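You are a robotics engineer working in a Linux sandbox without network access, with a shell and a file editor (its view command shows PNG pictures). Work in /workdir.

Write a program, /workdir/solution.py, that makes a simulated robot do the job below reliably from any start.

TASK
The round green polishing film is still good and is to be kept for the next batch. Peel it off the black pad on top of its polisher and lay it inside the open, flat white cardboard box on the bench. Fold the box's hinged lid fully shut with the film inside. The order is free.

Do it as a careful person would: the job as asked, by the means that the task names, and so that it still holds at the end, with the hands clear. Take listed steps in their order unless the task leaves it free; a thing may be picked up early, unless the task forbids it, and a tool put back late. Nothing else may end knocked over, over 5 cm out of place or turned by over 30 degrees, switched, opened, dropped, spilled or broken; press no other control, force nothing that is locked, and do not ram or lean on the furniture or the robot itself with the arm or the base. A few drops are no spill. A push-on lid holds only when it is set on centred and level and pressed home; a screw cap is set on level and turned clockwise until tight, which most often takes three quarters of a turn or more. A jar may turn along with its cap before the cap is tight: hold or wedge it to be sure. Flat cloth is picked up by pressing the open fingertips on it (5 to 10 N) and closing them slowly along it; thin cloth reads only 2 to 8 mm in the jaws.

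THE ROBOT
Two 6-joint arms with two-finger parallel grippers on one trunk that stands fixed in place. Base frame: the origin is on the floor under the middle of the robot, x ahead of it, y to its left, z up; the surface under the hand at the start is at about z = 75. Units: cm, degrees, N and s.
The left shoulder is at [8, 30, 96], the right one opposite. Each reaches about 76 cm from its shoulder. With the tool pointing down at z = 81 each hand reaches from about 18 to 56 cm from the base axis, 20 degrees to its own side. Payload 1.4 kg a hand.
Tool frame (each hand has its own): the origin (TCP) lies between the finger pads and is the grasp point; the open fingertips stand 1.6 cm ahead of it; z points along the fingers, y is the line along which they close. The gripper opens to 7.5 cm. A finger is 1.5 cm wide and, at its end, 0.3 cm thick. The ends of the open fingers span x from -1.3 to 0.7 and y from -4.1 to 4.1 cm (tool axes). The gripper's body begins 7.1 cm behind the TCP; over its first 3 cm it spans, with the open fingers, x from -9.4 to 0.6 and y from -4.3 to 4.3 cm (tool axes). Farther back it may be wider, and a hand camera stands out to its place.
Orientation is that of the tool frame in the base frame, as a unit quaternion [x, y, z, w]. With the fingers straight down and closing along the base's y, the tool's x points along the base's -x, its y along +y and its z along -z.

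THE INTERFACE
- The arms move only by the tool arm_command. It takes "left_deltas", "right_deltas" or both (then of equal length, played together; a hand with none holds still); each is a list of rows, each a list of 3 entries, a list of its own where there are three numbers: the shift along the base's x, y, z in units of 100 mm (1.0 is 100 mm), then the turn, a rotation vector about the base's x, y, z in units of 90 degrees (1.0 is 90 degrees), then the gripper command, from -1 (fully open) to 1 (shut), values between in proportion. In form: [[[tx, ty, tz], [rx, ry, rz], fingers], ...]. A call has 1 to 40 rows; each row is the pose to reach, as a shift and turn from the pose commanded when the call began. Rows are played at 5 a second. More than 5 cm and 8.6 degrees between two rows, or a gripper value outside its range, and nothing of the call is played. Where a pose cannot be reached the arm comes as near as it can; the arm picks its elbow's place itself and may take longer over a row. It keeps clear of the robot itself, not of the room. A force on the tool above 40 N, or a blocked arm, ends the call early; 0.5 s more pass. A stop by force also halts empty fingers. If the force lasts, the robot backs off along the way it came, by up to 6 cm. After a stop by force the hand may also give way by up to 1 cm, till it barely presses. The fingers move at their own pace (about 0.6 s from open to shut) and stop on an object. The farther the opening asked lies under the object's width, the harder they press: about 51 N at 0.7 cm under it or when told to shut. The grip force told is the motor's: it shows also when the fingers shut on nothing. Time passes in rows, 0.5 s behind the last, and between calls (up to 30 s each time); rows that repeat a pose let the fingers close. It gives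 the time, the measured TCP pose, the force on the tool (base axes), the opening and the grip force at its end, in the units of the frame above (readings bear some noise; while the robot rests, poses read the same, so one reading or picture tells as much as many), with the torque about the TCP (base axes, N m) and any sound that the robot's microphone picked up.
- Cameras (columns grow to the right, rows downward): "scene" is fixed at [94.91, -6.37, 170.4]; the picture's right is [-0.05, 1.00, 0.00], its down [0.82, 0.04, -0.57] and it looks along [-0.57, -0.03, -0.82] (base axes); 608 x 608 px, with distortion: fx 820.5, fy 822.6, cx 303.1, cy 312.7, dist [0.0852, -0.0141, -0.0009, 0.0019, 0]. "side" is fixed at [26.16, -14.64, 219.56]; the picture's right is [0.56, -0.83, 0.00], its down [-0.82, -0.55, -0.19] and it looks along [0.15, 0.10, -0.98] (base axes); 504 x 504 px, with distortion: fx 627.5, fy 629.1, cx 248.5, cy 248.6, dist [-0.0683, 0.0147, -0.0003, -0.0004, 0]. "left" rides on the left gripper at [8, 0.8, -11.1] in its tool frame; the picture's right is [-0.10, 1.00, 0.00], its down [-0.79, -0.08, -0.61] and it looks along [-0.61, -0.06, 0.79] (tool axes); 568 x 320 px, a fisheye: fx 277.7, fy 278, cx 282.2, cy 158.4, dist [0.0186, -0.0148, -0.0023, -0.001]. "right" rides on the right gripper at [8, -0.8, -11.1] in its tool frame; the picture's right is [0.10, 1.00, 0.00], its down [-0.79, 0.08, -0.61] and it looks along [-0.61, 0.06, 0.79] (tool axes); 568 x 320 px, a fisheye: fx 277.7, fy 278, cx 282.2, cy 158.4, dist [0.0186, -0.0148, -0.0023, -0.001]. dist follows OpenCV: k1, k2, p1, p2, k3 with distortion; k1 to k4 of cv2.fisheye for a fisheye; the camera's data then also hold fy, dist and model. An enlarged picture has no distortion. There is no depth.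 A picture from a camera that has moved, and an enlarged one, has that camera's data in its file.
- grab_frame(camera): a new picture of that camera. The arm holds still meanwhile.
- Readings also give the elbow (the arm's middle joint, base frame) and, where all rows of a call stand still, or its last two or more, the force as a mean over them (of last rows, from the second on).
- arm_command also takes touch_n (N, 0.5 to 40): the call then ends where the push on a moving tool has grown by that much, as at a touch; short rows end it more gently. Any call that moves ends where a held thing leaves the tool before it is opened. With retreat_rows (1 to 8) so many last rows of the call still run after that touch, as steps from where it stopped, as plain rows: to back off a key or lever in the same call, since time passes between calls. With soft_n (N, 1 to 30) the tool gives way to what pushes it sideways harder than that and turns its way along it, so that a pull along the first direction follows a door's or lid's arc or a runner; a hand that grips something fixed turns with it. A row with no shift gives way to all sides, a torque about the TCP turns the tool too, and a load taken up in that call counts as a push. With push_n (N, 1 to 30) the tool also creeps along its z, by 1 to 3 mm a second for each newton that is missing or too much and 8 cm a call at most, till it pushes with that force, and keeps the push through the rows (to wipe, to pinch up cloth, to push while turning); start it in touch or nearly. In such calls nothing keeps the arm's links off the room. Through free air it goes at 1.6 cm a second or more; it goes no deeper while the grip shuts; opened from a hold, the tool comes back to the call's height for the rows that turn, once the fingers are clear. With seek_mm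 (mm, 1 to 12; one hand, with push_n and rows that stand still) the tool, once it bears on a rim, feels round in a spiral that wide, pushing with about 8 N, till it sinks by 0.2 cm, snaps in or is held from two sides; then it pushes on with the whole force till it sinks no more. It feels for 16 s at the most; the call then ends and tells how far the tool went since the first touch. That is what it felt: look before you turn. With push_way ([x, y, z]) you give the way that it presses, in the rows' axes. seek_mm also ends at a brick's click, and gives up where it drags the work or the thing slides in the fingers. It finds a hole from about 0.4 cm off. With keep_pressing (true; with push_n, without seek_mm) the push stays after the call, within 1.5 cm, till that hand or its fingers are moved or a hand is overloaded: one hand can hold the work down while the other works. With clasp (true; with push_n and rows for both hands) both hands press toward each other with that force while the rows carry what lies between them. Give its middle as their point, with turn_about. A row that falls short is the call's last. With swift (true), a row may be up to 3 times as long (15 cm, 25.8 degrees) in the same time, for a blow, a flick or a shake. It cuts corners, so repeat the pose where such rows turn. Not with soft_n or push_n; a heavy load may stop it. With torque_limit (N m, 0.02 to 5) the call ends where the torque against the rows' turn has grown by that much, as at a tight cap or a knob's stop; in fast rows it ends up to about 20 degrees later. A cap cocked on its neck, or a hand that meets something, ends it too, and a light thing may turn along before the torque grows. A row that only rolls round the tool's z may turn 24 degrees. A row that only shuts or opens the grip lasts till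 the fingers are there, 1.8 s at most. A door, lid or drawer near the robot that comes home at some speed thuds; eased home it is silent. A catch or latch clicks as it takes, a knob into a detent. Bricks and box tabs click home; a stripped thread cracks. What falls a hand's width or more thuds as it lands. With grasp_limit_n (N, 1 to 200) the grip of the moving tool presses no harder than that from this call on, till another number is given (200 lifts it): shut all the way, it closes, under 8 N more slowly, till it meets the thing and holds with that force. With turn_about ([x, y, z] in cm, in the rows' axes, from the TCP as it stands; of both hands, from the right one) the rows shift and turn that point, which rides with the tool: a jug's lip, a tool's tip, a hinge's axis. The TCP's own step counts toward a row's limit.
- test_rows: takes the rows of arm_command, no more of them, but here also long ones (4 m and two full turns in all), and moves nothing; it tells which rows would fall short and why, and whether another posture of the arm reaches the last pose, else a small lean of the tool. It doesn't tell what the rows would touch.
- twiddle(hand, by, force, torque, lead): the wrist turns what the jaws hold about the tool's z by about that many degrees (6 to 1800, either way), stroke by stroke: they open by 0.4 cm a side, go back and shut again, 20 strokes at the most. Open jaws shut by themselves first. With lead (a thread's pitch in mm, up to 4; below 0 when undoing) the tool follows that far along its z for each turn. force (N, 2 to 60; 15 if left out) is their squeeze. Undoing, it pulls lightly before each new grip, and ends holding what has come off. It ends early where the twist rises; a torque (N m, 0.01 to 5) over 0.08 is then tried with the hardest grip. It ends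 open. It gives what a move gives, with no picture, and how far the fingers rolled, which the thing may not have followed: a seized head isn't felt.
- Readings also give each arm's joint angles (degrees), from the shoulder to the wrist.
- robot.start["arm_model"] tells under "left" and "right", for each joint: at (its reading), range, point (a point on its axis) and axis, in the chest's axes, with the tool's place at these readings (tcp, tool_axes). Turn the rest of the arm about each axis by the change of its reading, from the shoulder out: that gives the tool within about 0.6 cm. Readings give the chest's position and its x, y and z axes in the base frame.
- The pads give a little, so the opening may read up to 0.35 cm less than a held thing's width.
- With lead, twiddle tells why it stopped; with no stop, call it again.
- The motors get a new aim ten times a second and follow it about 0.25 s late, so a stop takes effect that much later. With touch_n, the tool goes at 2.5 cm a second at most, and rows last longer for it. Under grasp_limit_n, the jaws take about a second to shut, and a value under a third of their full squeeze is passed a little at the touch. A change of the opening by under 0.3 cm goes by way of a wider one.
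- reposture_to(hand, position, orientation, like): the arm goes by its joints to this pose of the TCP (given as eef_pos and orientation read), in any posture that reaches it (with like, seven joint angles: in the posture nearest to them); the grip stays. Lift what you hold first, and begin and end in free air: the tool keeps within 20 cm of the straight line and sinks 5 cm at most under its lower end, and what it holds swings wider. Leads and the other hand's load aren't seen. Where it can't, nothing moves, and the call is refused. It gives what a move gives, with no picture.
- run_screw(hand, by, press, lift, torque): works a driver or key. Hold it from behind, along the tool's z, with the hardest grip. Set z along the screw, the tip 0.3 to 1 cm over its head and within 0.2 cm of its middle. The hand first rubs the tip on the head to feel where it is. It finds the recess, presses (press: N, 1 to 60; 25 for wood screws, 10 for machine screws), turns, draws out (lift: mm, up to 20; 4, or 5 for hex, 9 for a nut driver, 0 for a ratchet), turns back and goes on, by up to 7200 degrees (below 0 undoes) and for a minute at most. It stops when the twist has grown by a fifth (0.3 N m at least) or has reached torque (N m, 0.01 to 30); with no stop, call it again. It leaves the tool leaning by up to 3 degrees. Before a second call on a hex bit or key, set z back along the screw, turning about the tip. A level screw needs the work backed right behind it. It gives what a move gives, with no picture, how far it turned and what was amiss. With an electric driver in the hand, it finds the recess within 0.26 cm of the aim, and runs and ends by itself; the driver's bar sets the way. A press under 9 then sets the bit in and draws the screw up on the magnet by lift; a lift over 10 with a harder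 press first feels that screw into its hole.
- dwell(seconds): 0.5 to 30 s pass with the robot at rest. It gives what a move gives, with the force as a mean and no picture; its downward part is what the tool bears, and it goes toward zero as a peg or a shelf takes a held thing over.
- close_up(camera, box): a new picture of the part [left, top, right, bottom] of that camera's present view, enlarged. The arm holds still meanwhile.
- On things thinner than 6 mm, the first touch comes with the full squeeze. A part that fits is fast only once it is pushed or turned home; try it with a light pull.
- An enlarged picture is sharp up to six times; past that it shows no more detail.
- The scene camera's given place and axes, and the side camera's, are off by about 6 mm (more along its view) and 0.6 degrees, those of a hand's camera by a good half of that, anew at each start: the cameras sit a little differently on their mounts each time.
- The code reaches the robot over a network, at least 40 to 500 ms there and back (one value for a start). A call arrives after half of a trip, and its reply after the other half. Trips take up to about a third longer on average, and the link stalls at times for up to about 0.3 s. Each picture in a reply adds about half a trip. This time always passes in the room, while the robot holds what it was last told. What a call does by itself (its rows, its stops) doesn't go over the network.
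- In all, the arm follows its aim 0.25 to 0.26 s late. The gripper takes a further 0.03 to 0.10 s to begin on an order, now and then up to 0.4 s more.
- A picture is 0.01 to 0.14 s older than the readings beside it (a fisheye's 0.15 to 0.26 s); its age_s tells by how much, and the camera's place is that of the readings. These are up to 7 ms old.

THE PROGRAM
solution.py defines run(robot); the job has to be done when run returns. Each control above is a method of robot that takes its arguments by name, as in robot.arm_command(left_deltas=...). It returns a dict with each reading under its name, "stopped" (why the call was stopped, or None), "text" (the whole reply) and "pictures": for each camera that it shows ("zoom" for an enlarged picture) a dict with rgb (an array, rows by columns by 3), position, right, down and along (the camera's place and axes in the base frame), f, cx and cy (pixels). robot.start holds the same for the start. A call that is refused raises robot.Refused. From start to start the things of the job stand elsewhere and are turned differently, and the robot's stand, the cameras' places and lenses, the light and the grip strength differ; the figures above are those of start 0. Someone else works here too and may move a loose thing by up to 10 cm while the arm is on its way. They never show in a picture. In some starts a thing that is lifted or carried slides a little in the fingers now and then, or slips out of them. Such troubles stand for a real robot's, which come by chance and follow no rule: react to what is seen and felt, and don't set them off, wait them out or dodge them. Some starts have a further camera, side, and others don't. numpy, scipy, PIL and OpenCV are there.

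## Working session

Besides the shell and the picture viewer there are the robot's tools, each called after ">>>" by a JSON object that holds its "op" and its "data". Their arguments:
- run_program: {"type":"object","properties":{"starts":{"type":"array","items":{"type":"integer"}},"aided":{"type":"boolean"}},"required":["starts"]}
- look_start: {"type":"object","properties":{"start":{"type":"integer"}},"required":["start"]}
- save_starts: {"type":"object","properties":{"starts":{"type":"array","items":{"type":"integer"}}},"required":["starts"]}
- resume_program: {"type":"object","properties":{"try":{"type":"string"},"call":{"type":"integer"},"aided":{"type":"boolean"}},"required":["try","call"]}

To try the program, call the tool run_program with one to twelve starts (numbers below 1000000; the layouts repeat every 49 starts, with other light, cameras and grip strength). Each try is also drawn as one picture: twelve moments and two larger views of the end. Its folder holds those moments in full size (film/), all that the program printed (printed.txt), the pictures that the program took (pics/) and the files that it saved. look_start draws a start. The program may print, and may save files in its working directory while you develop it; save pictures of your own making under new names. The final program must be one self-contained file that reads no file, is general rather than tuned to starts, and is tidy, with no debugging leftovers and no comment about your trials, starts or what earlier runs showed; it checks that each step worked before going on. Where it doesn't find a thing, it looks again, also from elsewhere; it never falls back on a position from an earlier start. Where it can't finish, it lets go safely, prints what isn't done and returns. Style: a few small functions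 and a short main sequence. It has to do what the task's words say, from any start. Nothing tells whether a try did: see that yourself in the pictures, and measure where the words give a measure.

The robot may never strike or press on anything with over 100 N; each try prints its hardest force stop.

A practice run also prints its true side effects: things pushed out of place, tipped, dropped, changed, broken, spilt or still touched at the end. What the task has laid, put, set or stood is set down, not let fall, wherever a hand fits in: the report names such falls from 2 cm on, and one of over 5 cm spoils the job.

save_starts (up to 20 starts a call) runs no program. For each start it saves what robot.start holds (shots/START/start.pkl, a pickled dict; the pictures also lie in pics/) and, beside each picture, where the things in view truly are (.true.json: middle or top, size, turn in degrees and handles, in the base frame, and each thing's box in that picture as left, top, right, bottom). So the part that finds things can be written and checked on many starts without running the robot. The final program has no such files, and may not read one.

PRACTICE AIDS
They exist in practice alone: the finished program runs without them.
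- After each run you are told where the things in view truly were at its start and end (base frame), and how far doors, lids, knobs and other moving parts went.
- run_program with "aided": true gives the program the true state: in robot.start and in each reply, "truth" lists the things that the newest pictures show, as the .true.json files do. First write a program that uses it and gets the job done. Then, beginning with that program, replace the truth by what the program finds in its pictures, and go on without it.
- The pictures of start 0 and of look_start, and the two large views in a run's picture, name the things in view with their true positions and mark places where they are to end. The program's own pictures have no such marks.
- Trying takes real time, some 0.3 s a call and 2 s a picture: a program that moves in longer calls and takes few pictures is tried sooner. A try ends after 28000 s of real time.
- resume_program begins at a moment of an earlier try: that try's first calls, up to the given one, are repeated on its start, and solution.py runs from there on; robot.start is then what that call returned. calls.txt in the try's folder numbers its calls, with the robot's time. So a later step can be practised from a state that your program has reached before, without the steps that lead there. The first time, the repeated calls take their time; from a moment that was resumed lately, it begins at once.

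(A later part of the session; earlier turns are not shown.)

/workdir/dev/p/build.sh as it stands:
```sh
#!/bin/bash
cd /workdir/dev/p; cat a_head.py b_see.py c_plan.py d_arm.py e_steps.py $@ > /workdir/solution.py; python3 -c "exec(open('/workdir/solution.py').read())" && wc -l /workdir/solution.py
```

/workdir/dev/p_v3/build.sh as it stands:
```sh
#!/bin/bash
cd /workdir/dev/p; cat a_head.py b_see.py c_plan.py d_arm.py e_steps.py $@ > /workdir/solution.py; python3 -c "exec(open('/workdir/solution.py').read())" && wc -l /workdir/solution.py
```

```bash
cd /workdir/dev/p; cat a_head.py b_see.py
```

```text
"""Take the green film off its polisher, lay it in its box and fold the lid shut.

The film lies flush on its pad, so a fingertip first slides its edge out over
the rim. The jaws pinch that edge, lift the film off and roll it down into the
box. A fingertip then swings the lid shut. Units are cm and degrees.
"""
from contextlib import suppress
from itertools import product

import cv2
import numpy as np
from scipy import ndimage
from scipy.optimize import least_squares
from scipy.spatial.transform import Rotation as Rot

UP = np.array([0.0, 0.0, 1.0])
BENCH_Z = 75.0
FILM_R, PAD_HIGH = 6.35, 26.9             # the film's radius; the polisher's height up to its pad
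PAD_R, TRAY_R = 6.75, 9.0
OVERHANG = 4.7                           # how far off the pad's middle the film is drawn
PLATE = np.array([-0.7, -0.3, -3.4])     # middle of the polisher's top plate from its pad
PLATE_HALF, POST_OFF = 11.9, 9.4
RIM_HALF, RIM_HIGH, FLOOR = 6.9, 1.4, 0.4
SLACK = 0.5                              # how far off its middle the box holds the film flat
HINGE = np.array([7.0, 0.0, 1.5])        # box frame: on the bench, x toward the hinge
LID_HALF, LID_OPEN = 7.05, 125.0
TIP = np.array([0.0, 0.0, 1.6])          # fingertips in the tool frame
FINGER = np.array([[0.85, 2.27, -6.2], [0.84, 2.25, -5.45],      # a shut finger's outline
                   [0.79, 0.65, -1.45], [0.75, 0.2, 1.3]])       # as the hand's camera sees it
FINGER_END = np.array([[-1.3, 0, 1.6], [0.7, 0, 1.6], [-2.2, 0, 0], [0.7, 0, 0]])
WRIST = np.array([4.42, 0.0, 16.6])      # TCP from the wrist's centre, tool axes
UPPER_ARM, FOREARM, WRIST_LINK = 26.4, 25.22, 7.41
JAWS_AJAR = 2.2
MOST_ROOM = 3.5                          # more room round the hand is of no use


class GiveUp(Exception):
    """A step could not be done."""


def turn(axes, angles):
    return Rot.from_euler(axes, angles, degrees=True)


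def way(azimuth):
    return np.array([np.cos(np.radians(azimuth)), np.sin(np.radians(azimuth)), 0.0])


def bearing(vector):
    return np.degrees(np.arctan2(vector[1], vector[0]))


def tool(heading, tilt, roll):
    """Fingers down, then tilted toward a heading and rolled about their own axis."""
    return turn('ZYZ', [heading, 180 - tilt, roll])


class Frame:
    """A place and an orientation."""

    def __init__(self, p, R):
        self.p, self.R = np.array(p, float), R

    def out(self, points):
        return self.p + self.R.apply(points)

    def into(self, points):
        return self.R.inv().apply(points - self.p)

    def carry(self, other):
        return Frame(self.out(other.p), self.R * other.R)

    def inverse(self):
        return Frame(self.into(np.zeros(3)), self.R.inv())

    def shifted(self, shift):
        return Frame(self.p + shift, self.R)

    @property
    def yaw(self):
        return bearing(self.R.apply([1, 0, 0]))


def level(p, yaw=0.0):
    return Frame(p, turn('z', yaw))


# ---------------------------------------------------------------- seeing

class View:
    """A picture that can be sampled at points of the room; what is not seen reads NaN."""

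    def __init__(self, picture, hand_error=None):
        self.picture, self.eye = picture, np.array(picture['position'], float)
        self.axes = np.array([picture['right'], picture['down'], picture['along']])
        self.focal = np.array([picture['f'], picture.get('fy', picture['f'])])
        self.centre = np.array([picture['cx'], picture['cy']])
        rgb = picture['rgb'].astype(np.float32)
        if hand_error:
            self.eye, self.axes = hand_error.out(self.eye), hand_error.R.apply(self.axes)
            rows, columns = np.indices(rgb.shape[:2])
            shut_fingers = (rows - self.centre[1] + 0.13 * self.focal[1]
                            > 1.34 * np.abs(columns - self.centre[0]))
            rgb[shut_fingers] = np.nan
        self.grey, self.blue = rgb.mean(axis=2), rgb[..., 2]
        self.green = rgb[..., 1] - (rgb[..., 0] + rgb[..., 2]) / 2
        self.filmy = self.green + 0.2 * self.grey        # glare turns the green film white

    def pixels(self, points):
        pic = self.picture
        seen = (points - self.eye) @ self.axes.T
        off = np.hypot(seen[..., 0], seen[..., 1]) + 1e-9
        angle, k = np.minimum(np.arctan2(off, seen[..., 2]), 1.3), pic.get('dist', [0, 0])
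        if pic.get('model') == 'fisheye':
            radius = angle * np.polyval([k[3], k[2], k[1], k[0], 1], angle**2)
        else:
            radius = np.tan(angle) * np.polyval([k[1], k[0], 1], np.minimum(np.tan(angle)**2, 1))
        return seen[..., :2] * (radius / off)[..., None] * self.focal + self.centre

    def sample(self, image, points):
        u, v = np.moveaxis(self.pixels(points), -1, 0)
        return ndimage.map_coordinates(image, [v, u], order=1, cval=np.nan)


def grid(frame, half, step):
    """Points of a square in the frame's plane, indexed [x, y]."""
    ticks = np.arange(-half, half + step / 2, step)
    flat = np.array(np.meshgrid(ticks, ticks, [0.0], indexing='ij')).reshape(3, -1).T
    return frame.out(flat).reshape(len(ticks), len(ticks), 3)


def find_disc(view, middle, span, heights):
    """Where a level green disc of the film's size stands out most, and by how much."""
    radii = np.linalg.norm(grid(level([0, 0, 0]), 8, 0.5), axis=2)
    disc, ring = (radii < FILM_R) * 1.0, ((radii > FILM_R) & (radii < 8)) * 1.0
    found = []
    for z in heights:
        points = grid(level([middle[0], middle[1], z]), span + 8, 0.5)
        filmy = view.sample(view.filmy, points)
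        inside, around = (
            cv2.filter2D(np.nan_to_num(filmy), -1, area)
            / np.maximum(cv2.filter2D(np.isfinite(filmy) * 1.0, -1, area), 0.6 * area.sum())
            for area in (disc, ring))
        score, points = (inside - np.maximum(around, 0))[16:-16, 16:-16], points[16:-16, 16:-16]
        best = np.unravel_index(score.argmax(), score.shape)
        found.append((score[best], points[best]))
    return max(found, key=lambda item: item[0])


def find_tray(view, expected):
    """The middle of the black tray under the pad, from its near rim on the lighter plate."""
    spots = grid(level(expected), 7, 0.2)
    normals = np.array([way(bearing(view.eye - expected) + aside) for aside in range(-85, 86, 5)])
    light = np.log(np.where(view.green < 35, view.grey, np.nan) + 10)
    rings = [view.sample(light, spots[:, :, None] + (TRAY_R + off) * normals)
             for off in (-2.2, -0.3, 0.3, 0.8, 1.3)]
    step = np.nan_to_num(np.min(rings[2:], axis=0) - np.fmax(*rings[:2]))
    score = np.tanh(step / 0.6).mean(axis=2) + 0.08 * (np.linalg.norm(spots - expected, axis=2) < 1)
    return spots[np.unravel_index(score.argmax(), score.shape)]


def find_squares(view, middle, span, half, yaws, slack):
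    """Level squares near `middle` whose sides lie on straight edges, the clearest first."""
    step, found = 0.2, []
    side, rim = int(round(half / step)), int(round(half / step)) + 5
    for yaw in yaws:
        points = grid(level(middle, yaw), span + rim * step, step)
        top, score = np.log(view.sample(view.grey, points) + 30), 0
        for axis in (0, 1):
            slope = np.tanh(np.nan_to_num(np.gradient(top, axis=axis)) / 0.03)
            lines = np.abs(ndimage.uniform_filter1d(slope, int(1.8 * side), axis=1 - axis))
            lines = np.sqrt(ndimage.maximum_filter1d(lines, int(2 * slack / step) + 1, axis=axis))
            lines = ndimage.uniform_filter1d(lines, 5, axis=axis)
            score = score + np.roll(lines, side, axis) + np.roll(lines, -side, axis)
        score, points = score[rim:-rim, rim:-rim], points[rim:-rim, rim:-rim]
        best = np.unravel_index(score.argmax(), score.shape)
        found.append((score[best], level(points[best], yaw)))
    return [frame for _, frame in sorted(found, key=lambda item: -item[0])]


def edge_table(image, pixels, along, ridge):
    """How clearly the image steps down, or shows a thin bright line, across each outline point."""
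    across = along[:, ::-1] * [-1, 1] / np.linalg.norm(along, axis=1)[:, None]
    patch = (pixels[:, None, None] + np.arange(-40, 40.1, 0.25)[:, None, None] * across[:, None, None]
             + np.linspace(-1, 1, 5)[:, None] * along[:, None, None])
    profile = ndimage.map_coordinates(image, [patch[..., 1], patch[..., 0]], order=1, cval=np.nan)
    profile = ndimage.gaussian_filter1d(profile.mean(axis=2), 2, axis=1)
    if ridge:
        outer, inner = (np.maximum(profile - np.roll(profile, shift, axis=1), 0) for shift in (-12, 12))
        strength = np.nan_to_num(np.sqrt(inner * (outer + 0.1 * inner)))
    else:
        strength = np.nan_to_num(np.maximum(np.roll(profile, 4, 1) - np.roll(profile, -4, 1), 0))
    strength[:, :12] = strength[:, -12:] = 0
    return across, strength / (strength + 15)


def fit_outline(view, image, frame, points, tangents, doubt, ridge):
    """Shift and turn a frame, by about `doubt` cm, until its outline lies on the image's edges.

    Also gives how clearly each point of the outline was seen, from 0 to 1.
    """
    random, x = np.random.default_rng(0), np.zeros(6)
    spread, index = np.array([1, 1, 1, 2.5, 2.5, 2.5]) * doubt, np.arange(len(points))

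    def placed(x):
        return Frame(frame.p + x[:3], Rot.from_rotvec(x[3:], degrees=True) * frame.R)

    for widest in (1.0, 0.2):
        pixels = view.pixels(placed(x).out(points))
        along = view.pixels(placed(x).out(points + tangents)) - pixels
        across, table = edge_table(image, pixels, along, ridge)
        slopes = np.array([((view.pixels(placed(x + 0.01 * unit).out(points)) - pixels) * across).sum(1)
                           for unit in np.eye(6)]) * 100 * table.any(axis=1)
        crowd = np.zeros((1, 6))
        for blur in np.geomspace(widest * 20, 0.2, 12):
            stiffness = slopes @ slopes.T / (len(points) * blur**2) + np.diag(1 / spread**2)
            trials = random.multivariate_normal(np.zeros(6), np.linalg.inv(stiffness) / 3, 4000)
            crowd = np.vstack([crowd, crowd[random.integers(len(crowd), size=4000)] + trials])
            cells = np.clip(np.rint(4 * crowd @ slopes).astype(int) + 160, 0, 320)
            clear = ndimage.maximum_filter1d(table, 1 + 2 * int(blur), axis=1)[index, cells]
            order = np.argsort(0.004 * (((x + crowd) / spread)**2).sum(1) - clear.mean(1))
            crowd = crowd[order[:100]]
        x = x + crowd[0]
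    return placed(x), clear[order[0]]


def find_film(view, near, span, rises, doubt, clarity=0.3):
    """The film, if its outline is seen within `span` of `near` and about one of `rises` above it."""
    score, disc = find_disc(view, near.p, span, near.p[2] + np.array(rises))
    normals = np.array([way(azimuth) for azimuth in range(0, 360, 6)])
    film, clear = fit_outline(view, view.filmy, Frame(disc, near.R), FILM_R * normals,
                              np.cross(UP, normals) * 0.3, doubt, False)
    return film if score > 15 and clear.mean() > clarity else None


def square(half, high):
    """Points and tangents round a level square."""
    normals = np.repeat([way(azimuth) for azimuth in range(0, 360, 90)], 12, axis=0)
    tangents = np.cross(UP, normals)
    return half * normals + high * UP + np.tile(np.linspace(-6, 6, 12), 4)[:, None] * tangents, tangents / 2


def fit_box(view, frame):
    return fit_outline(view, view.grey, frame, *square(RIM_HALF, RIM_HIGH), 1.5, True)


def fit_shut_lid(view, frame):
    return fit_outline(view, view.blue, frame, *square(LID_HALF, 0), 1.5, False)


def fit_fingers(views, hand):
    """Where the shut fingers appear in the tool frame; they alone are dark in all the views."""
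    corners = np.vstack([FINGER, FINGER[::-1] * [1, -1, 1]])
    points = np.linspace(corners[:-1], corners[1:], 19)[1::2].reshape(-1, 3)
    tangents = np.tile(np.diff(corners, axis=0), (9, 1))
    tangents *= 0.1 / np.linalg.norm(tangents, axis=1)[:, None]
    eye, brightest = hand.into(views[-1].eye), np.max([view.grey for view in views], axis=0)
    frame, clear = fit_outline(views[-1], -brightest, Frame(views[-1].eye, hand.R), points - eye,
                               tangents, 0.3, False)
    return hand.inverse().carry(Frame(frame.out(-eye), frame.R)), clear


def lid_vote(view, box):
    """1 if plain light card stands up at this box's hinge, -1 if not, 0 if that is hidden."""
    lid = lid_frame(box, LID_OPEN)
    grey = view.sample(cv2.GaussianBlur(view.grey, (0, 0), 1.5),
                       grid(Frame(lid.out([5, 0, 0]), lid.R), 4, 0.25))
    rough = np.abs(grey - ndimage.convolve(grey, np.ones((7, 7)) / 49, mode='nearest'))
    card = (rough < 0.9) & (grey > 0.6 * np.nanpercentile(view.grey, 90))
    return np.mean((2.0 * card - 1) * np.isfinite(rough))
```

```bash
cd /workdir/dev/p; cat c_plan.py d_arm.py
```

```text
# ---------------------------------------------------------------- planning

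def joints(side, pose):
    """Swing, shoulder, elbow, wrist, sway and roll (radians) that put the tool at a pose."""
    wrist = pose.out(-WRIST) - [6, 30 * side, 96]
    swing = np.arctan2(wrist[1], wrist[0])
    pitch, sway, roll = (Rot.from_euler('z', -swing) * pose.R).as_euler('YXZ')
    pitch %= 2 * np.pi
    out = np.hypot(*wrist[:2]) - 2 - WRIST_LINK * np.sin(pitch)
    high = wrist[2] - WRIST_LINK * np.cos(pitch)
    elbow = np.arccos(np.clip((out**2 + high**2 - UPPER_ARM**2 - FOREARM**2)
                              / (2 * UPPER_ARM * FOREARM), -1, 1))
    shoulder = np.arctan2(high, out) + np.angle(UPPER_ARM + FOREARM * np.exp(1j * elbow))
    return np.array([swing, shoulder, elbow, pitch + shoulder - elbow, sway, roll])


def links(side, q):
    """Where the elbow, the forearm's end and the wrist's centre are."""
    ends = np.cumsum([2 + UPPER_ARM * np.exp(1j * q[1]), FOREARM * np.exp(1j * (q[1] - q[2])),
                      WRIST_LINK * 1j * np.exp(-1j * (q[3] - q[1] + q[2]))])
    return [6, 30 * side, 96] + np.outer(ends.real, way(np.degrees(q[0]))) + np.outer(ends.imag, UP)


def tool_pose(side, q):
    R = Rot.from_euler('z', q[0]) * Rot.from_euler('YXZ', [q[3] - q[1] + q[2], q[4], q[5]])
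    return Frame(links(side, q)[2] + R.apply(WRIST), R)


def spare_reach(q):
    """How far the joints are from their limits and the elbow from straight, as a length."""
    elbow, wrist, sway, roll = np.degrees(q[2:])
    angle = min(160 - elbow, 88 - abs(wrist - 103.8), 88 - abs(sway), 118 - abs(roll))
    return min(angle / 4, (elbow - 20) / 6)


def hand_points(opening):
    """Points on the hand's outline in the tool frame, without the fingertips."""
    parts = [((-9.4, 0.6), (-4.3, 4.3), (-9.5, -7.1)), ((-7.3, -1.5), (-2.9, 2.9), (-22, -10)),
             ((7.2, 10.2), (-2.1, 2.1), (-13.4, -10.4)), ((-1.5, 7.2), (-1, 1), (-12.7, -11.5))]
    for z, back, thick in ((-2, 3.3, 1.6), (-4, 4.6, 2.3), (-5.5, 8.3, 2.6)):
        parts.append(((-back, 0.6), (-opening / 2 - thick, opening / 2 + thick), (z, z)))
    return np.array([point for part in parts for point in product(
        *(np.linspace(a, b, int(np.ceil((b - a) / 2.5)) + 1) for a, b in part))])


def obstacles(pad):
    """Blocks (frame, middle, half sizes) round the polisher, what stands by it and the robot's plate."""
    blocks = [((0, 0, -12), (12, 12, 12)), ((0, 0, -16), (14.8, 12, 8.5)),
              ((0, 0, -18.5), (17.6, 12, 5)), ((0, 0, -15.5), (17.5, 40, 8)),
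              ((-20.1, -31.3, -18.5), (6.5, 8, 5)), ((0, 48.9, -3.2), (13, 13, 12)),
              ((0, 0, -24), (80, 80, 1))]
    for x, y in product((-1, 1), repeat=2):
        corner = np.array([x, y, 0])
        blocks += [(corner * POST_OFF + 4.4 * UP, (1.4, 1.4, 4.4)),
                   (corner * (POST_OFF - 1.2) + 4.2 * UP, (1, 1, 0.5)),
                   (corner * (POST_OFF + 2) + 6.2 * UP, (2.6, 2.6, 1.2))]
    return [(level([0, 0, 82]), 0, (15, 45, 3.5))] + [(pad, PLATE + at, half) for at, half in blocks]


def lid_frame(box, angle):
    """Origin on the hinge, x along the lid, z out of its inner face."""
    return Frame(box.out(HINGE), box.R * turn('y', 180 + angle))


def lid_blocks(box):
    """Blocks round the open lid and its tab."""
    lid = lid_frame(box, LID_OPEN)
    return [(lid, (7.1, 0, 0), (7.1, 7, 0.1)), (lid, (14.6, 0, 0), (0.6, 1.5, 0.1))]


def clearance(points, blocks):
    least = np.inf
    for frame, middle, half in blocks:
        over = np.abs(frame.into(points) - middle) - half
        gaps = np.linalg.norm(np.maximum(over, 0), axis=1) + np.minimum(over.max(axis=1), 0)
        least = min(least, gaps.min())
    return least


def cramp(room):
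    return 6 / np.clip(room, 0.1, MOST_ROOM)


def cheapest(arm, options, blocks, opening=0.0):
    """Cost and poses of the (penalty, poses) option that best keeps off joint limits and blocks."""
    hand, least, best = hand_points(opening), 25.0, None
    for penalty, poses in sorted(options, key=lambda option: option[0]):
        if penalty + cramp(MOST_ROOM) >= least:
            break
        postures = [joints(arm.side, pose) for pose in poses]
        room = min(spare_reach(q - arm.offsets) for q in postures)
        if penalty + cramp(room) < least:
            forearms = [np.linspace(*links(arm.side, q)[:2], 8) - 3.5 * UP for q in postures]
            room = min(room, clearance(np.vstack([pose.out(hand) for pose in poses] + forearms), blocks))
            if penalty + cramp(room) < least:
                least, best = penalty + cramp(room), poses
    return least, best


def choose(arm, options, blocks, opening=0.0):
    _, poses = cheapest(arm, options, blocks, opening)
    if poses is None:
        raise GiveUp('there is no room for the hand')
    return poses


# ---------------------------------------------------------------- moving

class Arm:
    """One arm. Its joints read some degrees off; `offsets` is learnt from what its camera sees."""

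    def __init__(self, robot, side):
        self.robot, self.side, self.name = robot, side, 'left' if side > 0 else 'right'
        self.base, self.opening = np.array([6.0, 30 * side, 0]), 7.5
        self.offsets, self.sightings, self.mount = np.zeros(6), [], level([0, 0, 0])
        self.read(robot.start)
        self.sent = self.reading

    def read(self, reply):
        self.reading = Frame(reply[self.name + '_eef_pos'],
                             Rot.from_quat(reply[self.name + '_orientation']))
        self.width = reply[self.name + '_width']

    def corrected(self, pose, sign=1):
        return tool_pose(self.side, joints(self.side, pose) + sign * self.offsets)

    @property
    def pose(self):
        return self.corrected(self.reading)

    @property
    def aim(self):
        return self.corrected(self.sent)

    @property
    def holds(self):
        return self.opening == 0 and self.width > 0.07

    def radial(self, point):
        return bearing(point - self.base)

    def play(self, poses):
        for first in range(0, len(poses), 40):
            part = [self.corrected(pose, -1) for pose in poses[first:first + 40]]
            rows = [[((pose.p - self.sent.p) / 10).tolist(),
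                     ((pose.R * self.sent.R.inv()).as_rotvec(degrees=True) / 90).tolist(),
                     1 - self.opening / 3.75] for pose in part]
            reply = self.robot.arm_command(**{self.name + '_deltas': rows})
            self.read(reply)
            cut_short = reply['stopped'] or 'out of reach' in reply['text']
            self.sent = self.reading if cut_short else part[-1]
            if reply['stopped']:
                raise GiveUp(reply['stopped'])

    def move(self, *goals, step=1.0):
        """Straight lines through the goals, `step` cm a row."""
        poses, start = [], self.aim
        for goal in goals:
            shift, spin = goal.p - start.p, (goal.R * start.R.inv()).as_rotvec()
            count = int(max(np.linalg.norm(shift) / step, np.linalg.norm(spin) / 0.1)) + 1
            poses += [Frame(start.p + t * shift, Rot.from_rotvec(t * spin) * start.R)
                      for t in np.linspace(0, 1, count + 1)[1:]]
            start = goal
        self.play(poses)

    def swing(self, goal):
        """A long move that keeps every joint between its two end values."""
        start, end = joints(self.side, self.aim), joints(self.side, goal)
        count = int(np.linalg.norm((end - start) / [0.04, 0.04, 0.05, 0.07, 0.07, 0.1])) + 1
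        self.play([tool_pose(self.side, start + t * (end - start))
                   for t in np.linspace(0, 1, count + 1)[1:]])

    def settle(self, goal):
        """Lead the aim on until the soft joints bring the hand to the goal; gives the miss."""
        self.move(goal, step=0.5)
        for _ in range(3):
            miss = goal.p - self.pose.p
            if np.linalg.norm(miss) < 0.15 or np.linalg.norm(self.aim.p + miss - goal.p) > 1.5:
                break
            self.move(Frame(self.aim.p + miss, goal.R * self.pose.R.inv() * self.aim.R), step=0.5)
        return np.linalg.norm(goal.p - self.pose.p)

    def press(self, lead):
        """Come down until something holds the hand `lead` cm above its aim."""
        for _ in range(6):
            short = lead - (self.pose.p[2] - self.aim.p[2])
            if short < 0.15:
                return
            self.move(self.aim.shifted(-short * UP), step=0.3)

    def drag(self, goal):
        """Draw a pressed fingertip along, leading the aim on until the hand is over the goal."""
        for _ in range(3):
            miss = (goal - self.pose.p) * [1, 1, 0]
            if np.linalg.norm(miss) < 0.15:
                return
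            self.move(self.aim.shifted(miss), step=0.25)

    def grip(self, opening):
        self.opening = opening
        self.play([self.aim] * 5)

    def picture(self):
        return self.robot.grab_frame(camera=self.name)['pictures'][self.name]

    def view(self, points=None):
        """What the hand's camera sees, enlarged to the given points if any."""
        error = self.pose.carry(self.mount).carry(self.reading.inverse())
        view = View(self.picture(), error)
        if points is None:
            return view
        pixels, size = view.pixels(points).reshape(-1, 2), np.array(view.grey.shape[::-1])
        box = [*np.clip(pixels.min(0), 0, size - 40), *np.clip(pixels.max(0), 40, size)]
        reply = self.robot.close_up(camera=self.name, box=[int(edge) for edge in box])
        return View(reply['pictures']['zoom'], error)

    def learn(self, seen, place, doubts):
        """Refit the offsets so that all things seen lie level and at their known places.

        `doubts` are those of x, y, z and the tilt. Gives the thing just seen as it then appears.
        """
        local = self.pose.inverse().carry(seen)
        self.sightings.append((joints(self.side, self.reading), local, place, doubts))

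        def misses(offsets):
            found = [np.degrees(offsets) / 3]
            for q, local, place, doubts in self.sightings:
                thing = tool_pose(self.side, q + offsets).carry(local)
                found += [(thing.p - place) / doubts[:3], np.degrees(thing.R.apply(UP)[:2]) / doubts[3]]
            return np.concatenate(found)

        self.offsets = least_squares(misses, self.offsets, loss='soft_l1', f_scale=2).x
        seen = self.pose.carry(local)
        return level(seen.p, seen.yaw)
```

```bash
cd /workdir/dev/p; cat e_steps.py; cat z_dbg.py z_opt.py
```

```text
# ---------------------------------------------------------------- finding

def rest(arm):
    arm.swing(Frame(arm.base + 18 * way(5 * arm.side) + 105 * UP, tool(5 * arm.side, 25, 0)))


def withdraw(arm):
    """Leave the start pose, which may be close to things: up, then back and inward."""
    arm.move(Frame(arm.aim.p + [-1.5, 0, 5], tool(0, 10, 0)))
    arm.opening = 0
    arm.move(Frame([24, 22 * arm.side, 102], tool(0, 15, 0)), step=2)
    rest(arm)


def look_out(arm, heading):
    """Go above everything on the bench, with the camera facing along the heading."""
    arm.swing(Frame(arm.base + 36 * way(heading) + 113 * UP, tool(heading, 62, 90 * arm.side)))


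def look_down(arm, spot):
    reach = min(np.linalg.norm((spot - arm.base)[:2]) + 2, 45)
    heading = arm.radial(spot) + arm.side * np.degrees(9 / reach)
    arm.swing(Frame(arm.base + reach * way(heading) + 104 * UP, tool(heading, 38, 90 * arm.side)))


def overviews(robot, arms):
    for camera in ('side', 'scene'):
        if camera in robot.start['pictures']:
            yield View(robot.grab_frame(camera=camera)['pictures'][camera])
    for arm in arms:
        for inward in (15, 40):
            look_out(arm, -inward * arm.side)
            yield arm.view()
        rest(arm)


def find_pad(robot, arms):
    """The middle of the pad under the green film, turned as its polisher is."""
    ahead = level([60, 0, BENCH_Z + PAD_HIGH])
    for view in overviews(robot, arms):
        film = find_film(view, ahead, 60, [0], 1, clarity=0.45)
        if film:
            sight = film.p - view.eye
            pad = view.eye + sight * (ahead.p - view.eye)[2] / sight[2]
            plates = find_squares(view, level(pad, bearing(pad)).out(PLATE), 1.6, PLATE_HALF,
                                  bearing(pad) + np.arange(-45, 45, 1.5), 0.5)
            return level(pad, plates[0].yaw)
    raise GiveUp('the green film was not found')


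def find_mount(arm):
    """Learn how the hand's camera sits on its mount."""
    views = [View(arm.picture())]
    for inward in (35, 15):
        look_out(arm, -inward * arm.side)
        views.append(View(arm.picture()))
    fingers, clear = fit_fingers(views, arm.reading)
    if clear.mean() > 0.5:
        arm.mount = fingers.inverse()


def sight_film(arm, near, span):
    """The film, measured in a close-up, if it lies within `span` of `near`."""
    view = arm.view(grid(near, 8 + span / 2, 8 + span / 2))
    return find_film(view, level(near.p), span, np.linspace(-span, span, 13), span / 3)


def look_at_pad(arm, pad):
    heading = arm.radial(pad.p)
    for back, high in ((17, 12), (19, 18), (23, 12)):
        arm.swing(Frame(pad.p - back * way(heading) + high * UP,
                        tool(heading + 12 * arm.side, 62, 90 * arm.side)))
        film = sight_film(arm, pad, 6)
        if film:
            return film
    raise GiveUp('the film is not seen on its pad')


def sight_box(arm, near, span):
    """The box, if it stands within `span` of `near`, and the close-up that shows it."""
    view = arm.view(grid(near, 8 + span, 8 + span))
    rims = find_squares(view, near.out(RIM_HIGH * UP), span, RIM_HALF, near.yaw + np.arange(-6, 7, 3), 0.6)
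    box, clear = fit_box(view, rims[0].shifted(-RIM_HIGH * UP))
    return box if clear.mean() > 0.4 else None, view


def on_bench(arm, box):
    far = max(np.linalg.norm(box.p - arm.pose.p) / 15, 1)
    return arm.learn(box, BENCH_Z * UP, [np.inf, np.inf, 0.25 * far, 0.7 * far**2])


def find_box(arm, pad):
    """Look down on the bench before the polisher, from place to place, for the box and its lid."""
    for aside in (0, 10, -10, 20, -20):
        spot = pad.out([-29, aside * arm.side, 0]) * [1, 1, 0] + (BENCH_Z + RIM_HIGH) * UP
        look_down(arm, spot)
        rims = find_squares(arm.view(), spot, 20, RIM_HALF, range(0, 90, 3), 0.6)
        box, view = sight_box(arm, rims[0].shifted(-RIM_HIGH * UP), 3)
        if box:
            turned = [Frame(box.p, box.R * turn('z', angle)) for angle in (0, 90, 180, 270)]
            votes = [lid_vote(view, box) for box in turned]
            if max(votes) > max(-0.1, sorted(votes)[-2] + 0.3):
                return on_bench(arm, turned[np.argmax(votes)])
    raise GiveUp('the open box was not found')


def calibrate(arm, pad):
    """Learn the arm's errors from the box and the film; gives the pad as this arm finds it."""
    find_mount(arm)
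    find_box(arm, pad)
    look_out(arm, arm.radial(pad.p))
    seen = look_at_pad(arm, pad)
    under = level(seen.p, pad.yaw).out(PLATE)
    to_middle = find_tray(arm.view(), under) - under
    doubts = [0.9, 0.9, 0.9, 0.4]
    if np.linalg.norm(to_middle) > 1.5:        # the film has been moved on its pad
        seen, doubts = seen.shifted(to_middle), [5, 5, 0.9, 0.6]
    return level(arm.learn(seen, pad.p, doubts).p, pad.yaw)


# ---------------------------------------------------------------- peeling

def tip_at(point, R):
    return Frame(point - R.apply(TIP), R)


def stroke_options(pad, film, goal):
    """Ways for a fingertip to come down on the film and draw it toward a goal, staying on the pad."""
    middle, inward, options = np.array([*film.p[:2], pad.p[2]]), way(bearing(pad.p - goal)), []
    for skew, tilt, ahead in product(range(-30, 31, 15), (66, 72, 77, 82), (-2, 0, 1, 2, 3.3, 4.5, 5.5)):
        track = np.linspace(middle, goal, 50) + ahead * way(bearing(goal - middle))
        on_pad = np.linalg.norm(track - pad.p, axis=1) < PAD_R - 0.45
        if on_pad[:15].all():
            R = tool(bearing(inward) + skew, tilt, 0)
            touch, end = (tip_at(spot - R.apply([0.7, 0, 0]), R) for spot in track[on_pad][[0, -1]])
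            penalty = abs(skew) / 60 + abs(tilt - 70) / 10 + abs(ahead - 1.5) / 8 + np.mean(~on_pad)
            options.append((penalty, [touch.shifted(8 * UP - 7 * inward),
                                      touch.shifted(3 * UP - 2 * inward), touch, end]))
    return options


def choose_gap(arm, pad):
    """A place for the film's middle at which its edge stands out between two of the posts."""
    def cost(face, aslant):
        goal = pad.out(OVERHANG * way(face + aslant))
        return cheapest(arm, stroke_options(pad, pad, goal), obstacles(pad))[0] + abs(aslant) / 50

    face, aslant = min(product((90, 180, 270), (-15, 0, 15)), key=lambda gap: cost(*gap))
    return pad.out(OVERHANG * way(face + aslant))


def slide_film(arm, pad):
    """Stroke the film until its edge stands out far enough over the pad's rim; gives the film."""
    goal, lead, left = choose_gap(arm, pad), 1.3, np.inf
    for _ in range(12):
        film = look_at_pad(arm, pad)
        before, left = left, np.linalg.norm((goal - film.p)[:2])
        if left < 1.5:
            return film
        if abs(left - before) < 0.3:
            lead = min(lead + 0.3, 2.2)
        clear, near, touch, end = choose(arm, stroke_options(pad, film, goal), obstacles(pad))
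        arm.swing(clear)
        arm.move(near, touch.shifted(1.5 * UP))
        arm.move(touch.shifted(0.3 * UP), step=0.3)
        arm.press(lead)
        arm.drag(end.p)
        arm.move(end.shifted(3 * UP), step=0.5)
        arm.move(clear)
    raise GiveUp('the film does not slide on its pad')


def plan_pinch(arm, pad, film):
    """Poses that bring the open jaws over and under the edge that stands out."""
    inward, options = bearing(pad.p - film.p), []
    for skew, tilt, roll in product(range(-30, 31, 15), (66, 72, 78), (90, -90)):
        ahead = way(inward + skew)
        pinch = tip_at(film.p - 4.9 * ahead + 0.15 * UP, tool(inward + skew, tilt, roll * arm.side))
        options.append((abs(skew) / 30 + abs(tilt - 72) / 12 + (roll < 0),
                        [pinch.shifted(up * UP - back * ahead)
                         for up, back in ((10, 8), (4, 4.5), (0, 3), (0, 0))]))
    return choose(arm, options, obstacles(pad), JAWS_AJAR)


def peel_film(arm, pad):
    """Pinch the film's edge and lift it off; gives where its middle lay, and that in the tool frame."""
    for droop in (0, 0.4, 0.8, 0):
        film = slide_film(arm, pad)
        clear, near, before, pinch = plan_pinch(arm, pad, film)
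        arm.swing(clear)
        arm.move(near)
        shift = (sight_film(arm, level(film.p), 2) or film).p - film.p - droop * UP
        arm.opening = JAWS_AJAR
        arm.settle(before.shifted(shift))
        if arm.settle(pinch.shifted(shift)) > 0.6:
            arm.move(before.shifted(shift))
        arm.grip(0)
        held = arm.pose.into(film.p + shift)
        arm.move(arm.aim.shifted(4 * UP), step=0.5)
        arm.move(clear)
        if arm.holds:
            return film.p + shift, held
    raise GiveUp('the film could not be pinched')


# ---------------------------------------------------------------- laying

def plan_lay(arm, held, place, blocks):
    """Poses, in the frame of the place, that land the film's free edge and unroll it from there."""
    free = np.linalg.norm(held[1:]) - TIP[2] + FILM_R
    chord, rolled, options = free - 0.7, 90 * np.sign(joints(arm.side, arm.aim)[5]), []
    for heading, tilt, roll in product(range(0, 360, 15), range(0, 71, 10), (90, -90)):
        slope, R = np.radians(90 - tilt), tool(heading, tilt, roll)
        stages = [(4.8 - (chord + back) * np.cos(slope), chord * np.sin(slope) + up)
                  for back, up in ((0, 8), (0, 2), (2, 0))]
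        stages += [(6.55 - free + radius * (slope - np.sin(slope)), max(radius * (1 - np.cos(slope)), 1.6))
                   for radius in (chord / slope, 3.5)]
        poses = [tip_at(along * way(heading) + (FLOOR + high) * UP - R.apply([held[0], 0, 0]), R)
                 for along, high in stages]
        options.append((abs(tilt - 40) / 25 + abs((heading + 45) % 90 - 45) / 60 + 1.5 * (roll != rolled),
                        [place.carry(pose) for pose in poses]))
    return [place.inverse().carry(pose) for pose in choose(arm, options, blocks, JAWS_AJAR)]


def let_go(arm, clear):
    arm.grip(JAWS_AJAR)
    arm.move(arm.aim.shifted(arm.aim.R.apply(-3.5 * UP)), step=0.4)
    arm.move(clear)
    arm.grip(0)


def lay_film(arm, pad, held):
    """Unroll the film into the box, which is sighted anew at each stage; gives the box."""
    look_out(arm, arm.radial(pad.p))
    box, may_have_moved = find_box(arm, pad), True
    for _ in range(4):
        above, *path = plan_lay(arm, held, box, obstacles(pad) + lid_blocks(box))
        arm.swing(box.carry(above))
        for pose in path:
            arm.settle(box.carry(pose))
            if not arm.holds:
                raise GiveUp('the film slipped out of the fingers')
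            seen, _ = sight_box(arm, box, 3)
            if seen:
                box = on_bench(arm, seen)
            elif may_have_moved:
                break
        else:
            arm.settle(box.carry(path[-1]))
            let_go(arm, box.carry(path[0]))
            return box
        arm.move(box.carry(above))
        before, box = box, find_box(arm, pad)
        may_have_moved = np.linalg.norm(box.p - before.p) > 2
    raise GiveUp('the box could not be kept in sight')


def put_back(arm, pad, held, spot):
    place = level(spot - FLOOR * UP, bearing(pad.p - spot))
    above, *path = [place.carry(pose) for pose in plan_lay(arm, held, place, obstacles(pad))]
    arm.move(arm.pose.shifted(6 * UP))
    look_out(arm, arm.radial(pad.p))
    arm.swing(above)
    arm.move(*path, step=0.5)
    let_go(arm, above)


def sight_filled_box(arm, near, span):
    """The box and where the film's middle lies in it, if both are seen."""
    box, view = sight_box(arm, near, span)
    film = box and find_film(view, box, 8, [FLOOR], 0.5)
    return (box, box.into(film.p) * [1, 1, 0]) if film else (None, None)


def draw_film(arm, spot, shift):
    """Set a fingertip on the film at a spot and draw it along."""
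    above = arm.aim
    arm.move(tip_at(spot + 1.5 * UP, above.R))
    arm.move(arm.aim.shifted(-1.5 * UP), step=0.3)
    arm.press(1.2)
    arm.drag(arm.pose.p + shift)
    arm.move(arm.pose.shifted(2 * UP), step=0.5)
    arm.move(above)


def centre_film(arm, pad, held, box):
    """See that the film lies within the walls, and draw it there if it does not; gives the box."""
    for _ in range(5):
        seen, offset = sight_filled_box(arm, box, 3)
        if not seen:
            box = find_box(arm, pad)
            arm.swing(box.carry(plan_lay(arm, held, box, obstacles(pad) + lid_blocks(box))[0]))
            continue
        box = on_bench(arm, seen)
        if np.abs(offset).max() < SLACK:
            return box
        draw_film(arm, box.out(offset / 2 + FLOOR * UP), -box.R.apply(offset))
    raise GiveUp('the film is not seen to lie flat in the box')


# ---------------------------------------------------------------- folding

def fold_options(arm, pad, box):
    """Ways for a fingertip to get behind the lid, swing it over, and lead it down by its middle.

    The finger must be rising steeply when it meets the lid, or it pushes the light box along.
    """
    hand, lid, blocks = np.vstack([hand_points(0), FINGER_END]), lid_blocks(box), obstacles(pad)
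    options, best_lean = [], tool(box.yaw + 180, 25, 0).apply(UP)
    for (behind, low), aside in product(((9.7, 8.9), (11.5, 7), (13.5, 5.5)), (0, -5, 5)):
        arc = [*product((118, 105, 92, 79, 66, 53, 66), [aside]), *product(range(66, 0, -13), [0])]
        tips = [box.out(HINGE + [behind, aside, low])]
        tips += [lid_frame(box, angle).out([12.6, y, 0]) for angle, y in arc]
        for heading, tilt, roll in product(range(0, 360, 30), (25, 35, 50), range(-90, 91, 45)):
            R = tool(box.yaw + heading, tilt, roll)
            poses, along = [Frame(p, R) for p in tips - R.apply(TIP)], R.apply(UP)
            entry = [poses[0].shifted(4 * UP - 9 * along), poses[0].shifted(-6 * along), poses[0]]
            room = min(clearance(np.vstack([pose.out(hand) for pose in entry]), lid),
                       clearance(poses[0].out(FINGER_END), blocks))
            penalty = 3 * np.linalg.norm(along - best_lean) + abs(aside) / 5 - abs(roll) / 90
            options.append((penalty + cramp(room), [*entry, *poses[1:], poses[-1].shifted(7 * UP)]))
    return options


def fold_lid(arm, pad, box):
    above, near, start, *arc, clear = choose(arm, fold_options(arm, pad, box), obstacles(pad))
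    arm.swing(above)
    arm.move(near, start)
    arm.move(*arc, step=0.55)
    arm.press(1.5)
    arm.move(clear, step=0.5)


def lid_is_shut(arm, box):
    """Whether the lid lies level at the height of the walls, with no green showing round it."""
    look_down(arm, box.p)
    view = arm.view(grid(box, 11, 11))
    tops = find_squares(view, box.out(RIM_HIGH * UP), 5, LID_HALF, box.yaw + np.arange(-15, 16, 3), 0.4)
    lid, clear = fit_shut_lid(view, tops[0])
    green = view.sample(view.green, grid(tops[0], 8, 0.25))
    return (clear.mean() > 0.5 and lid.R.apply(UP)[2] > np.cos(np.radians(4))
            and np.mean(green > np.nanmedian(green) + 20) < 0.005)


def follow_box(arm, pad, box):
    """The filled box as it now stands; the film in it makes up for walls that are hard to see."""
    seen, offset = sight_filled_box(arm, box, 5)
    if not seen:
        return find_box(arm, pad)
    return on_bench(arm, seen.shifted(seen.R.apply(offset - np.clip(offset, -SLACK, SLACK))))


def shut_lid(arm, other, pad, box):
    """Fold the lid with whichever arm stands better for it, until it is seen to be shut."""
    arm.move(arm.aim.shifted(6 * UP))
    look_down(arm, box.p)
    own, others = (cheapest(each, fold_options(each, pad, box), obstacles(pad))[0] for each in (arm, other))
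    if others + 1 < own:
        rest(arm)
        arm = other
        find_mount(arm)
        look_down(arm, box.p)
    box = follow_box(arm, pad, box)
    for _ in range(3):
        fold_lid(arm, pad, box)
        if lid_is_shut(arm, box):
            return
        with suppress(GiveUp):                 # a lid that is partly shut hides the box
            box = follow_box(arm, pad, box)
    raise GiveUp('the lid does not stay shut')


def run(robot):
    arms = [Arm(robot, 1), Arm(robot, -1)]
    undone = 'the film is not in the box and the lid is not shut'
    try:
        for arm in arms:
            withdraw(arm)
        pad = find_pad(robot, arms)
        arm, other = arms if pad.p[1] > 0 else arms[::-1]
        pad = calibrate(arm, pad)
        spot, held = peel_film(arm, pad)
        try:
            box = lay_film(arm, pad, held)
        finally:
            if arm.holds:
                put_back(arm, pad, held, spot)
        box = centre_film(arm, pad, held, box)
        undone = 'the lid is not shut'
        shut_lid(arm, other, pad, box)
        print('Done: the film lies in the box and the lid is shut.')
    except (GiveUp, robot.Refused) as trouble:
        print(f'Not done: {undone} ({trouble}).')
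        with suppress(GiveUp, robot.Refused):
            for arm in arms:
                arm.move(arm.pose.shifted(5 * UP))


# ---- development hooks
import inspect, traceback
np.set_printoptions(precision=2,suppress=True,linewidth=200)
def log(*a):
    with open('log.txt','a') as f: print(*a,file=f)
TRUTH={}; NCALL=[0]
def tru():
    f,b,l=(TRUTH.get(n) for n in ('polishing film','lapping film box','film box lid'))
    s=''
    if f: s+=' film %s top %s'%(f['centre'],f['top_z'])
    if b: s+=' box %s yaw %s tilt %s'%(b['centre'],b['yaw'],b['tilt'])
    if l and b: s+=' hinge %.0f lid %s'%(bearing(np.array(l['pivot'])-b['centre']),l['now'])
    if f and l and b and f['centre'][2]<80: s+=' inbox %s'%level(b['centre'],bearing(np.array(l['pivot'])-b['centre'])).into(np.array(f['centre']))
    return s and 'TRUE'+s
def _hook(robot):
    for t in robot.start.get('truth',[]): TRUTH.setdefault(t['name'],t)
    for n in ('arm_command','grab_frame','close_up','dwell'):
        def wrap(fn,n):
            def f(**k):
                o=fn(**k); NCALL[0]+=1
                for t in o.get('truth',[]) or []:
                    if t['name'] in ('polishing film','lapping film box','film box lid'): TRUTH[t['name']]=t
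                if n=='arm_command':
                    extra=[l for l in o['text'].split('\n') if not l.startswith(('left_','right_','t:','chest','right joints','left joints','stopped','truth'))]
                    if extra or o['stopped']: log('   !!',o['stopped'],extra)
                return o
            return f
        setattr(robot,n,wrap(getattr(robot,n),n))
_read=Arm.read
def _r(s,o):
    _read(s,o); s.o=o
Arm.read=_r
_play=Arm.play
def _p(s,poses,**k):
    try: _play(s,poses,**k)
    finally:
        o=s.o; st=[f for f in inspect.stack()[1:] if f.function not in ('move','swing','grip','_p','play')]
        fr=st[1] if st[0].function in ('settle','press','drag') else st[0]
        cl=min(clearance(p.out(hand_points(s.opening)),obstacles(PADS[-1])) for p in poses) if PADS else 9; el=min(np.degrees(joints(s.side,p)[2]-s.offsets[2]) for p in poses)
        log('#%d %s:%d%s'%(NCALL[0],fr.function,fr.lineno,'+'*(fr is not st[0])),s.name[0],'t',o['t'],'cmd',poses[-1].p,'lag',s.pose.p-poses[-1].p,'dR',(s.pose.R*poses[-1].R.inv()).as_rotvec(degrees=True).round(1),'w',s.width,'F',np.array(o[s.name+'_wrist_force']),'cl %.1f el %.0f'%(cl,el))
        if any(k in SRC(fr) for k in SHOTS): snap(s)
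Arm.play=_p
SHOTS=[]; PADS=[]
def SRC(fr): return (fr.code_context or [''])[0]
def snap(s):
    s.robot.grab_frame(camera=s.name); v=SCENE[0]; X=s.pose.out(TIP*2); u,w=v.pixels(X); Q=12*v.focal[0]/np.linalg.norm(X-v.eye)
    s.robot.close_up(camera='scene',box=[int(max(0,u-Q)),int(max(0,w-Q)),int(min(608,u+Q)),int(min(608,w+Q))]); log('      snap',tru())
SCENE=[]
def show(x):
    if isinstance(x,Frame): return '<%s yaw %.1f tilt %s>'%(x.p,x.yaw,np.degrees(x.R.apply(UP)[:2]).round(1))
    if isinstance(x,View): return 'view'
    if isinstance(x,tuple): return ' '.join(show(y) for y in x)
    if isinstance(x,np.ndarray) and x.size>8: return 'clear %.2f %s'%(x.mean(),x[:len(x)//4*4].reshape(4,-1).mean(1))
    if isinstance(x,(float,np.floating)): return '%.2f'%x
    return str(x)
STEPS=('slide_film','peel_film','lay_film','fold_lid','centre_film','find_box','shut_lid')
def fl(f): return [f.p.tolist(),f.R.as_quat().tolist()]
def unfl(x): return Frame(x[0],Rot.from_quat(x[1]))
def dump(name,a):
    import json; s=a[0]
    with open('states.txt','a') as f: print(json.dumps(dict(call=NCALL[0],name=name,side=s.side,opening=s.opening,offsets=s.offsets.tolist(),mount=fl(s.mount),sent=fl(s.sent),sightings=[[q.tolist(),fl(l),np.array(p).tolist(),[min(x,1e9) for x in d]] for q,l,p,d in s.sightings],args=[fl(x) if isinstance(x,Frame) else x.tolist() for x in a[1:] if isinstance(x,(Frame,np.ndarray))])),file=f)
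def undump(robot,d):
    s=Arm(robot,d['side']); s.opening=d['opening']; s.offsets=np.array(d['offsets']); s.mount=unfl(d['mount']); s.sent=unfl(d['sent'])
    s.sightings=[(np.array(q),unfl(l),np.array(p),dd) for q,l,p,dd in d['sightings']]; return s,[unfl(x) if len(x)==2 else np.array(x) for x in d['args']]
def _trace(name,truth=False):
    fn=globals()[name]
    def f(*a,**k):
        if a and isinstance(a[0],Arm) and name in STEPS: dump(name,a)
        r=fn(*a,**k); log('   #%d %s ->'%(NCALL[0],name),show(r),tru() if truth else '')
        if name in ('find_pad','calibrate'): PADS.append(r)
        return r
    globals()[name]=f
for _n in ('find_tray','fit_box','fit_shut_lid','find_film','lid_vote','find_disc','fit_fingers'): _trace(_n)
for _n in ('find_pad','find_box','slide_film','peel_film','lay_film','sight_filled_box','follow_box','draw_film','fold_lid','sight_film','on_bench','lid_is_shut','centre_film','calibrate'):
    if _n in globals(): _trace(_n,True)
_fo=fit_outline
def fit_outline(view,image,*a):
    r=_fo(view,image,*a)
    if image is view.filmy: log('   fit_film ->',show(r))
    return r
_learn=Arm.learn
def _l(s,*a):
    r=_learn(s,*a); log('   offsets',np.degrees(s.offsets).round(1)); return r
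Arm.learn=_l
_choose=choose
def choose(arm,options,blocks,opening=0.0):
    r=_choose(arm,options,blocks,opening); pen=[o[0] for o in options if o[1] is r][0]
    z=r[0].R.apply(UP)
    log('   choose pen %.2f reach %.1f clear %.1f heading %.0f tilt %.0f q %s'%(pen,min(spare_reach(joints(arm.side,p)-arm.offsets) for p in r),clearance(np.vstack([p.out(hand_points(opening)) for p in r]),blocks),bearing(z),np.degrees(np.arccos(-z[2])),np.degrees(joints(arm.side,r[0])).round()))
    return r
_run=run
def run(robot):
    _hook(robot); log(tru())
    if 'scene' in robot.start['pictures']: SCENE.append(View(robot.start['pictures']['scene']))
    try: _run(robot)
    except Exception: log(traceback.format_exc()); print(traceback.format_exc().strip().split('\n')[-1])
    log('END',tru())
SHOTS=[]
```

```bash
cd /workdir/dev/p; ./build.sh z_dbg.py z_opt.py; cp -r /workdir/dev/p /workdir/dev/p_v5; ls /workdir/runs/047_start171 /workdir/runs/047_start171/pics | tail -30; grep -n "sight_filled_box\|centre_film\|follow_box" /workdir/runs/047_start171/log.txt
```

```text
1004 /workdir/solution.py
182_left.json
182_left.png
183_zoom.json
183_zoom.png
187_left.json
187_left.png
188_zoom.json
188_zoom.png
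191_left.json
191_left.png
192_zoom.json
192_zoom.png
199_left.json
199_left.png
200_zoom.json
200_zoom.png
206_right.json
206_right.png
208_right.json
208_right.png
210_right.json
210_right.png
212_right.json
212_right.png
213_zoom.json
213_zoom.png
226_right.json
226_right.png
227_zoom.json
227_zoom.png
227:   #166 sight_filled_box -> <[52.42 -2.91 74.98] yaw -77.8 tilt [-0.1 -0.1]> [0.47 0.4  0.  ] 
230:   #166 centre_film -> <[52.42 -2.92 74.99] yaw -77.8 tilt [0. 0.]> 
242:   #177 sight_filled_box -> <[54.54 -0.51 75.92] yaw -78.7 tilt [-1.3 -1.4]> [0.27 0.39 0.  ] 
245:   #177 follow_box -> <[53.9  -1.07 75.  ] yaw -78.7 tilt [0. 0.]> 
```

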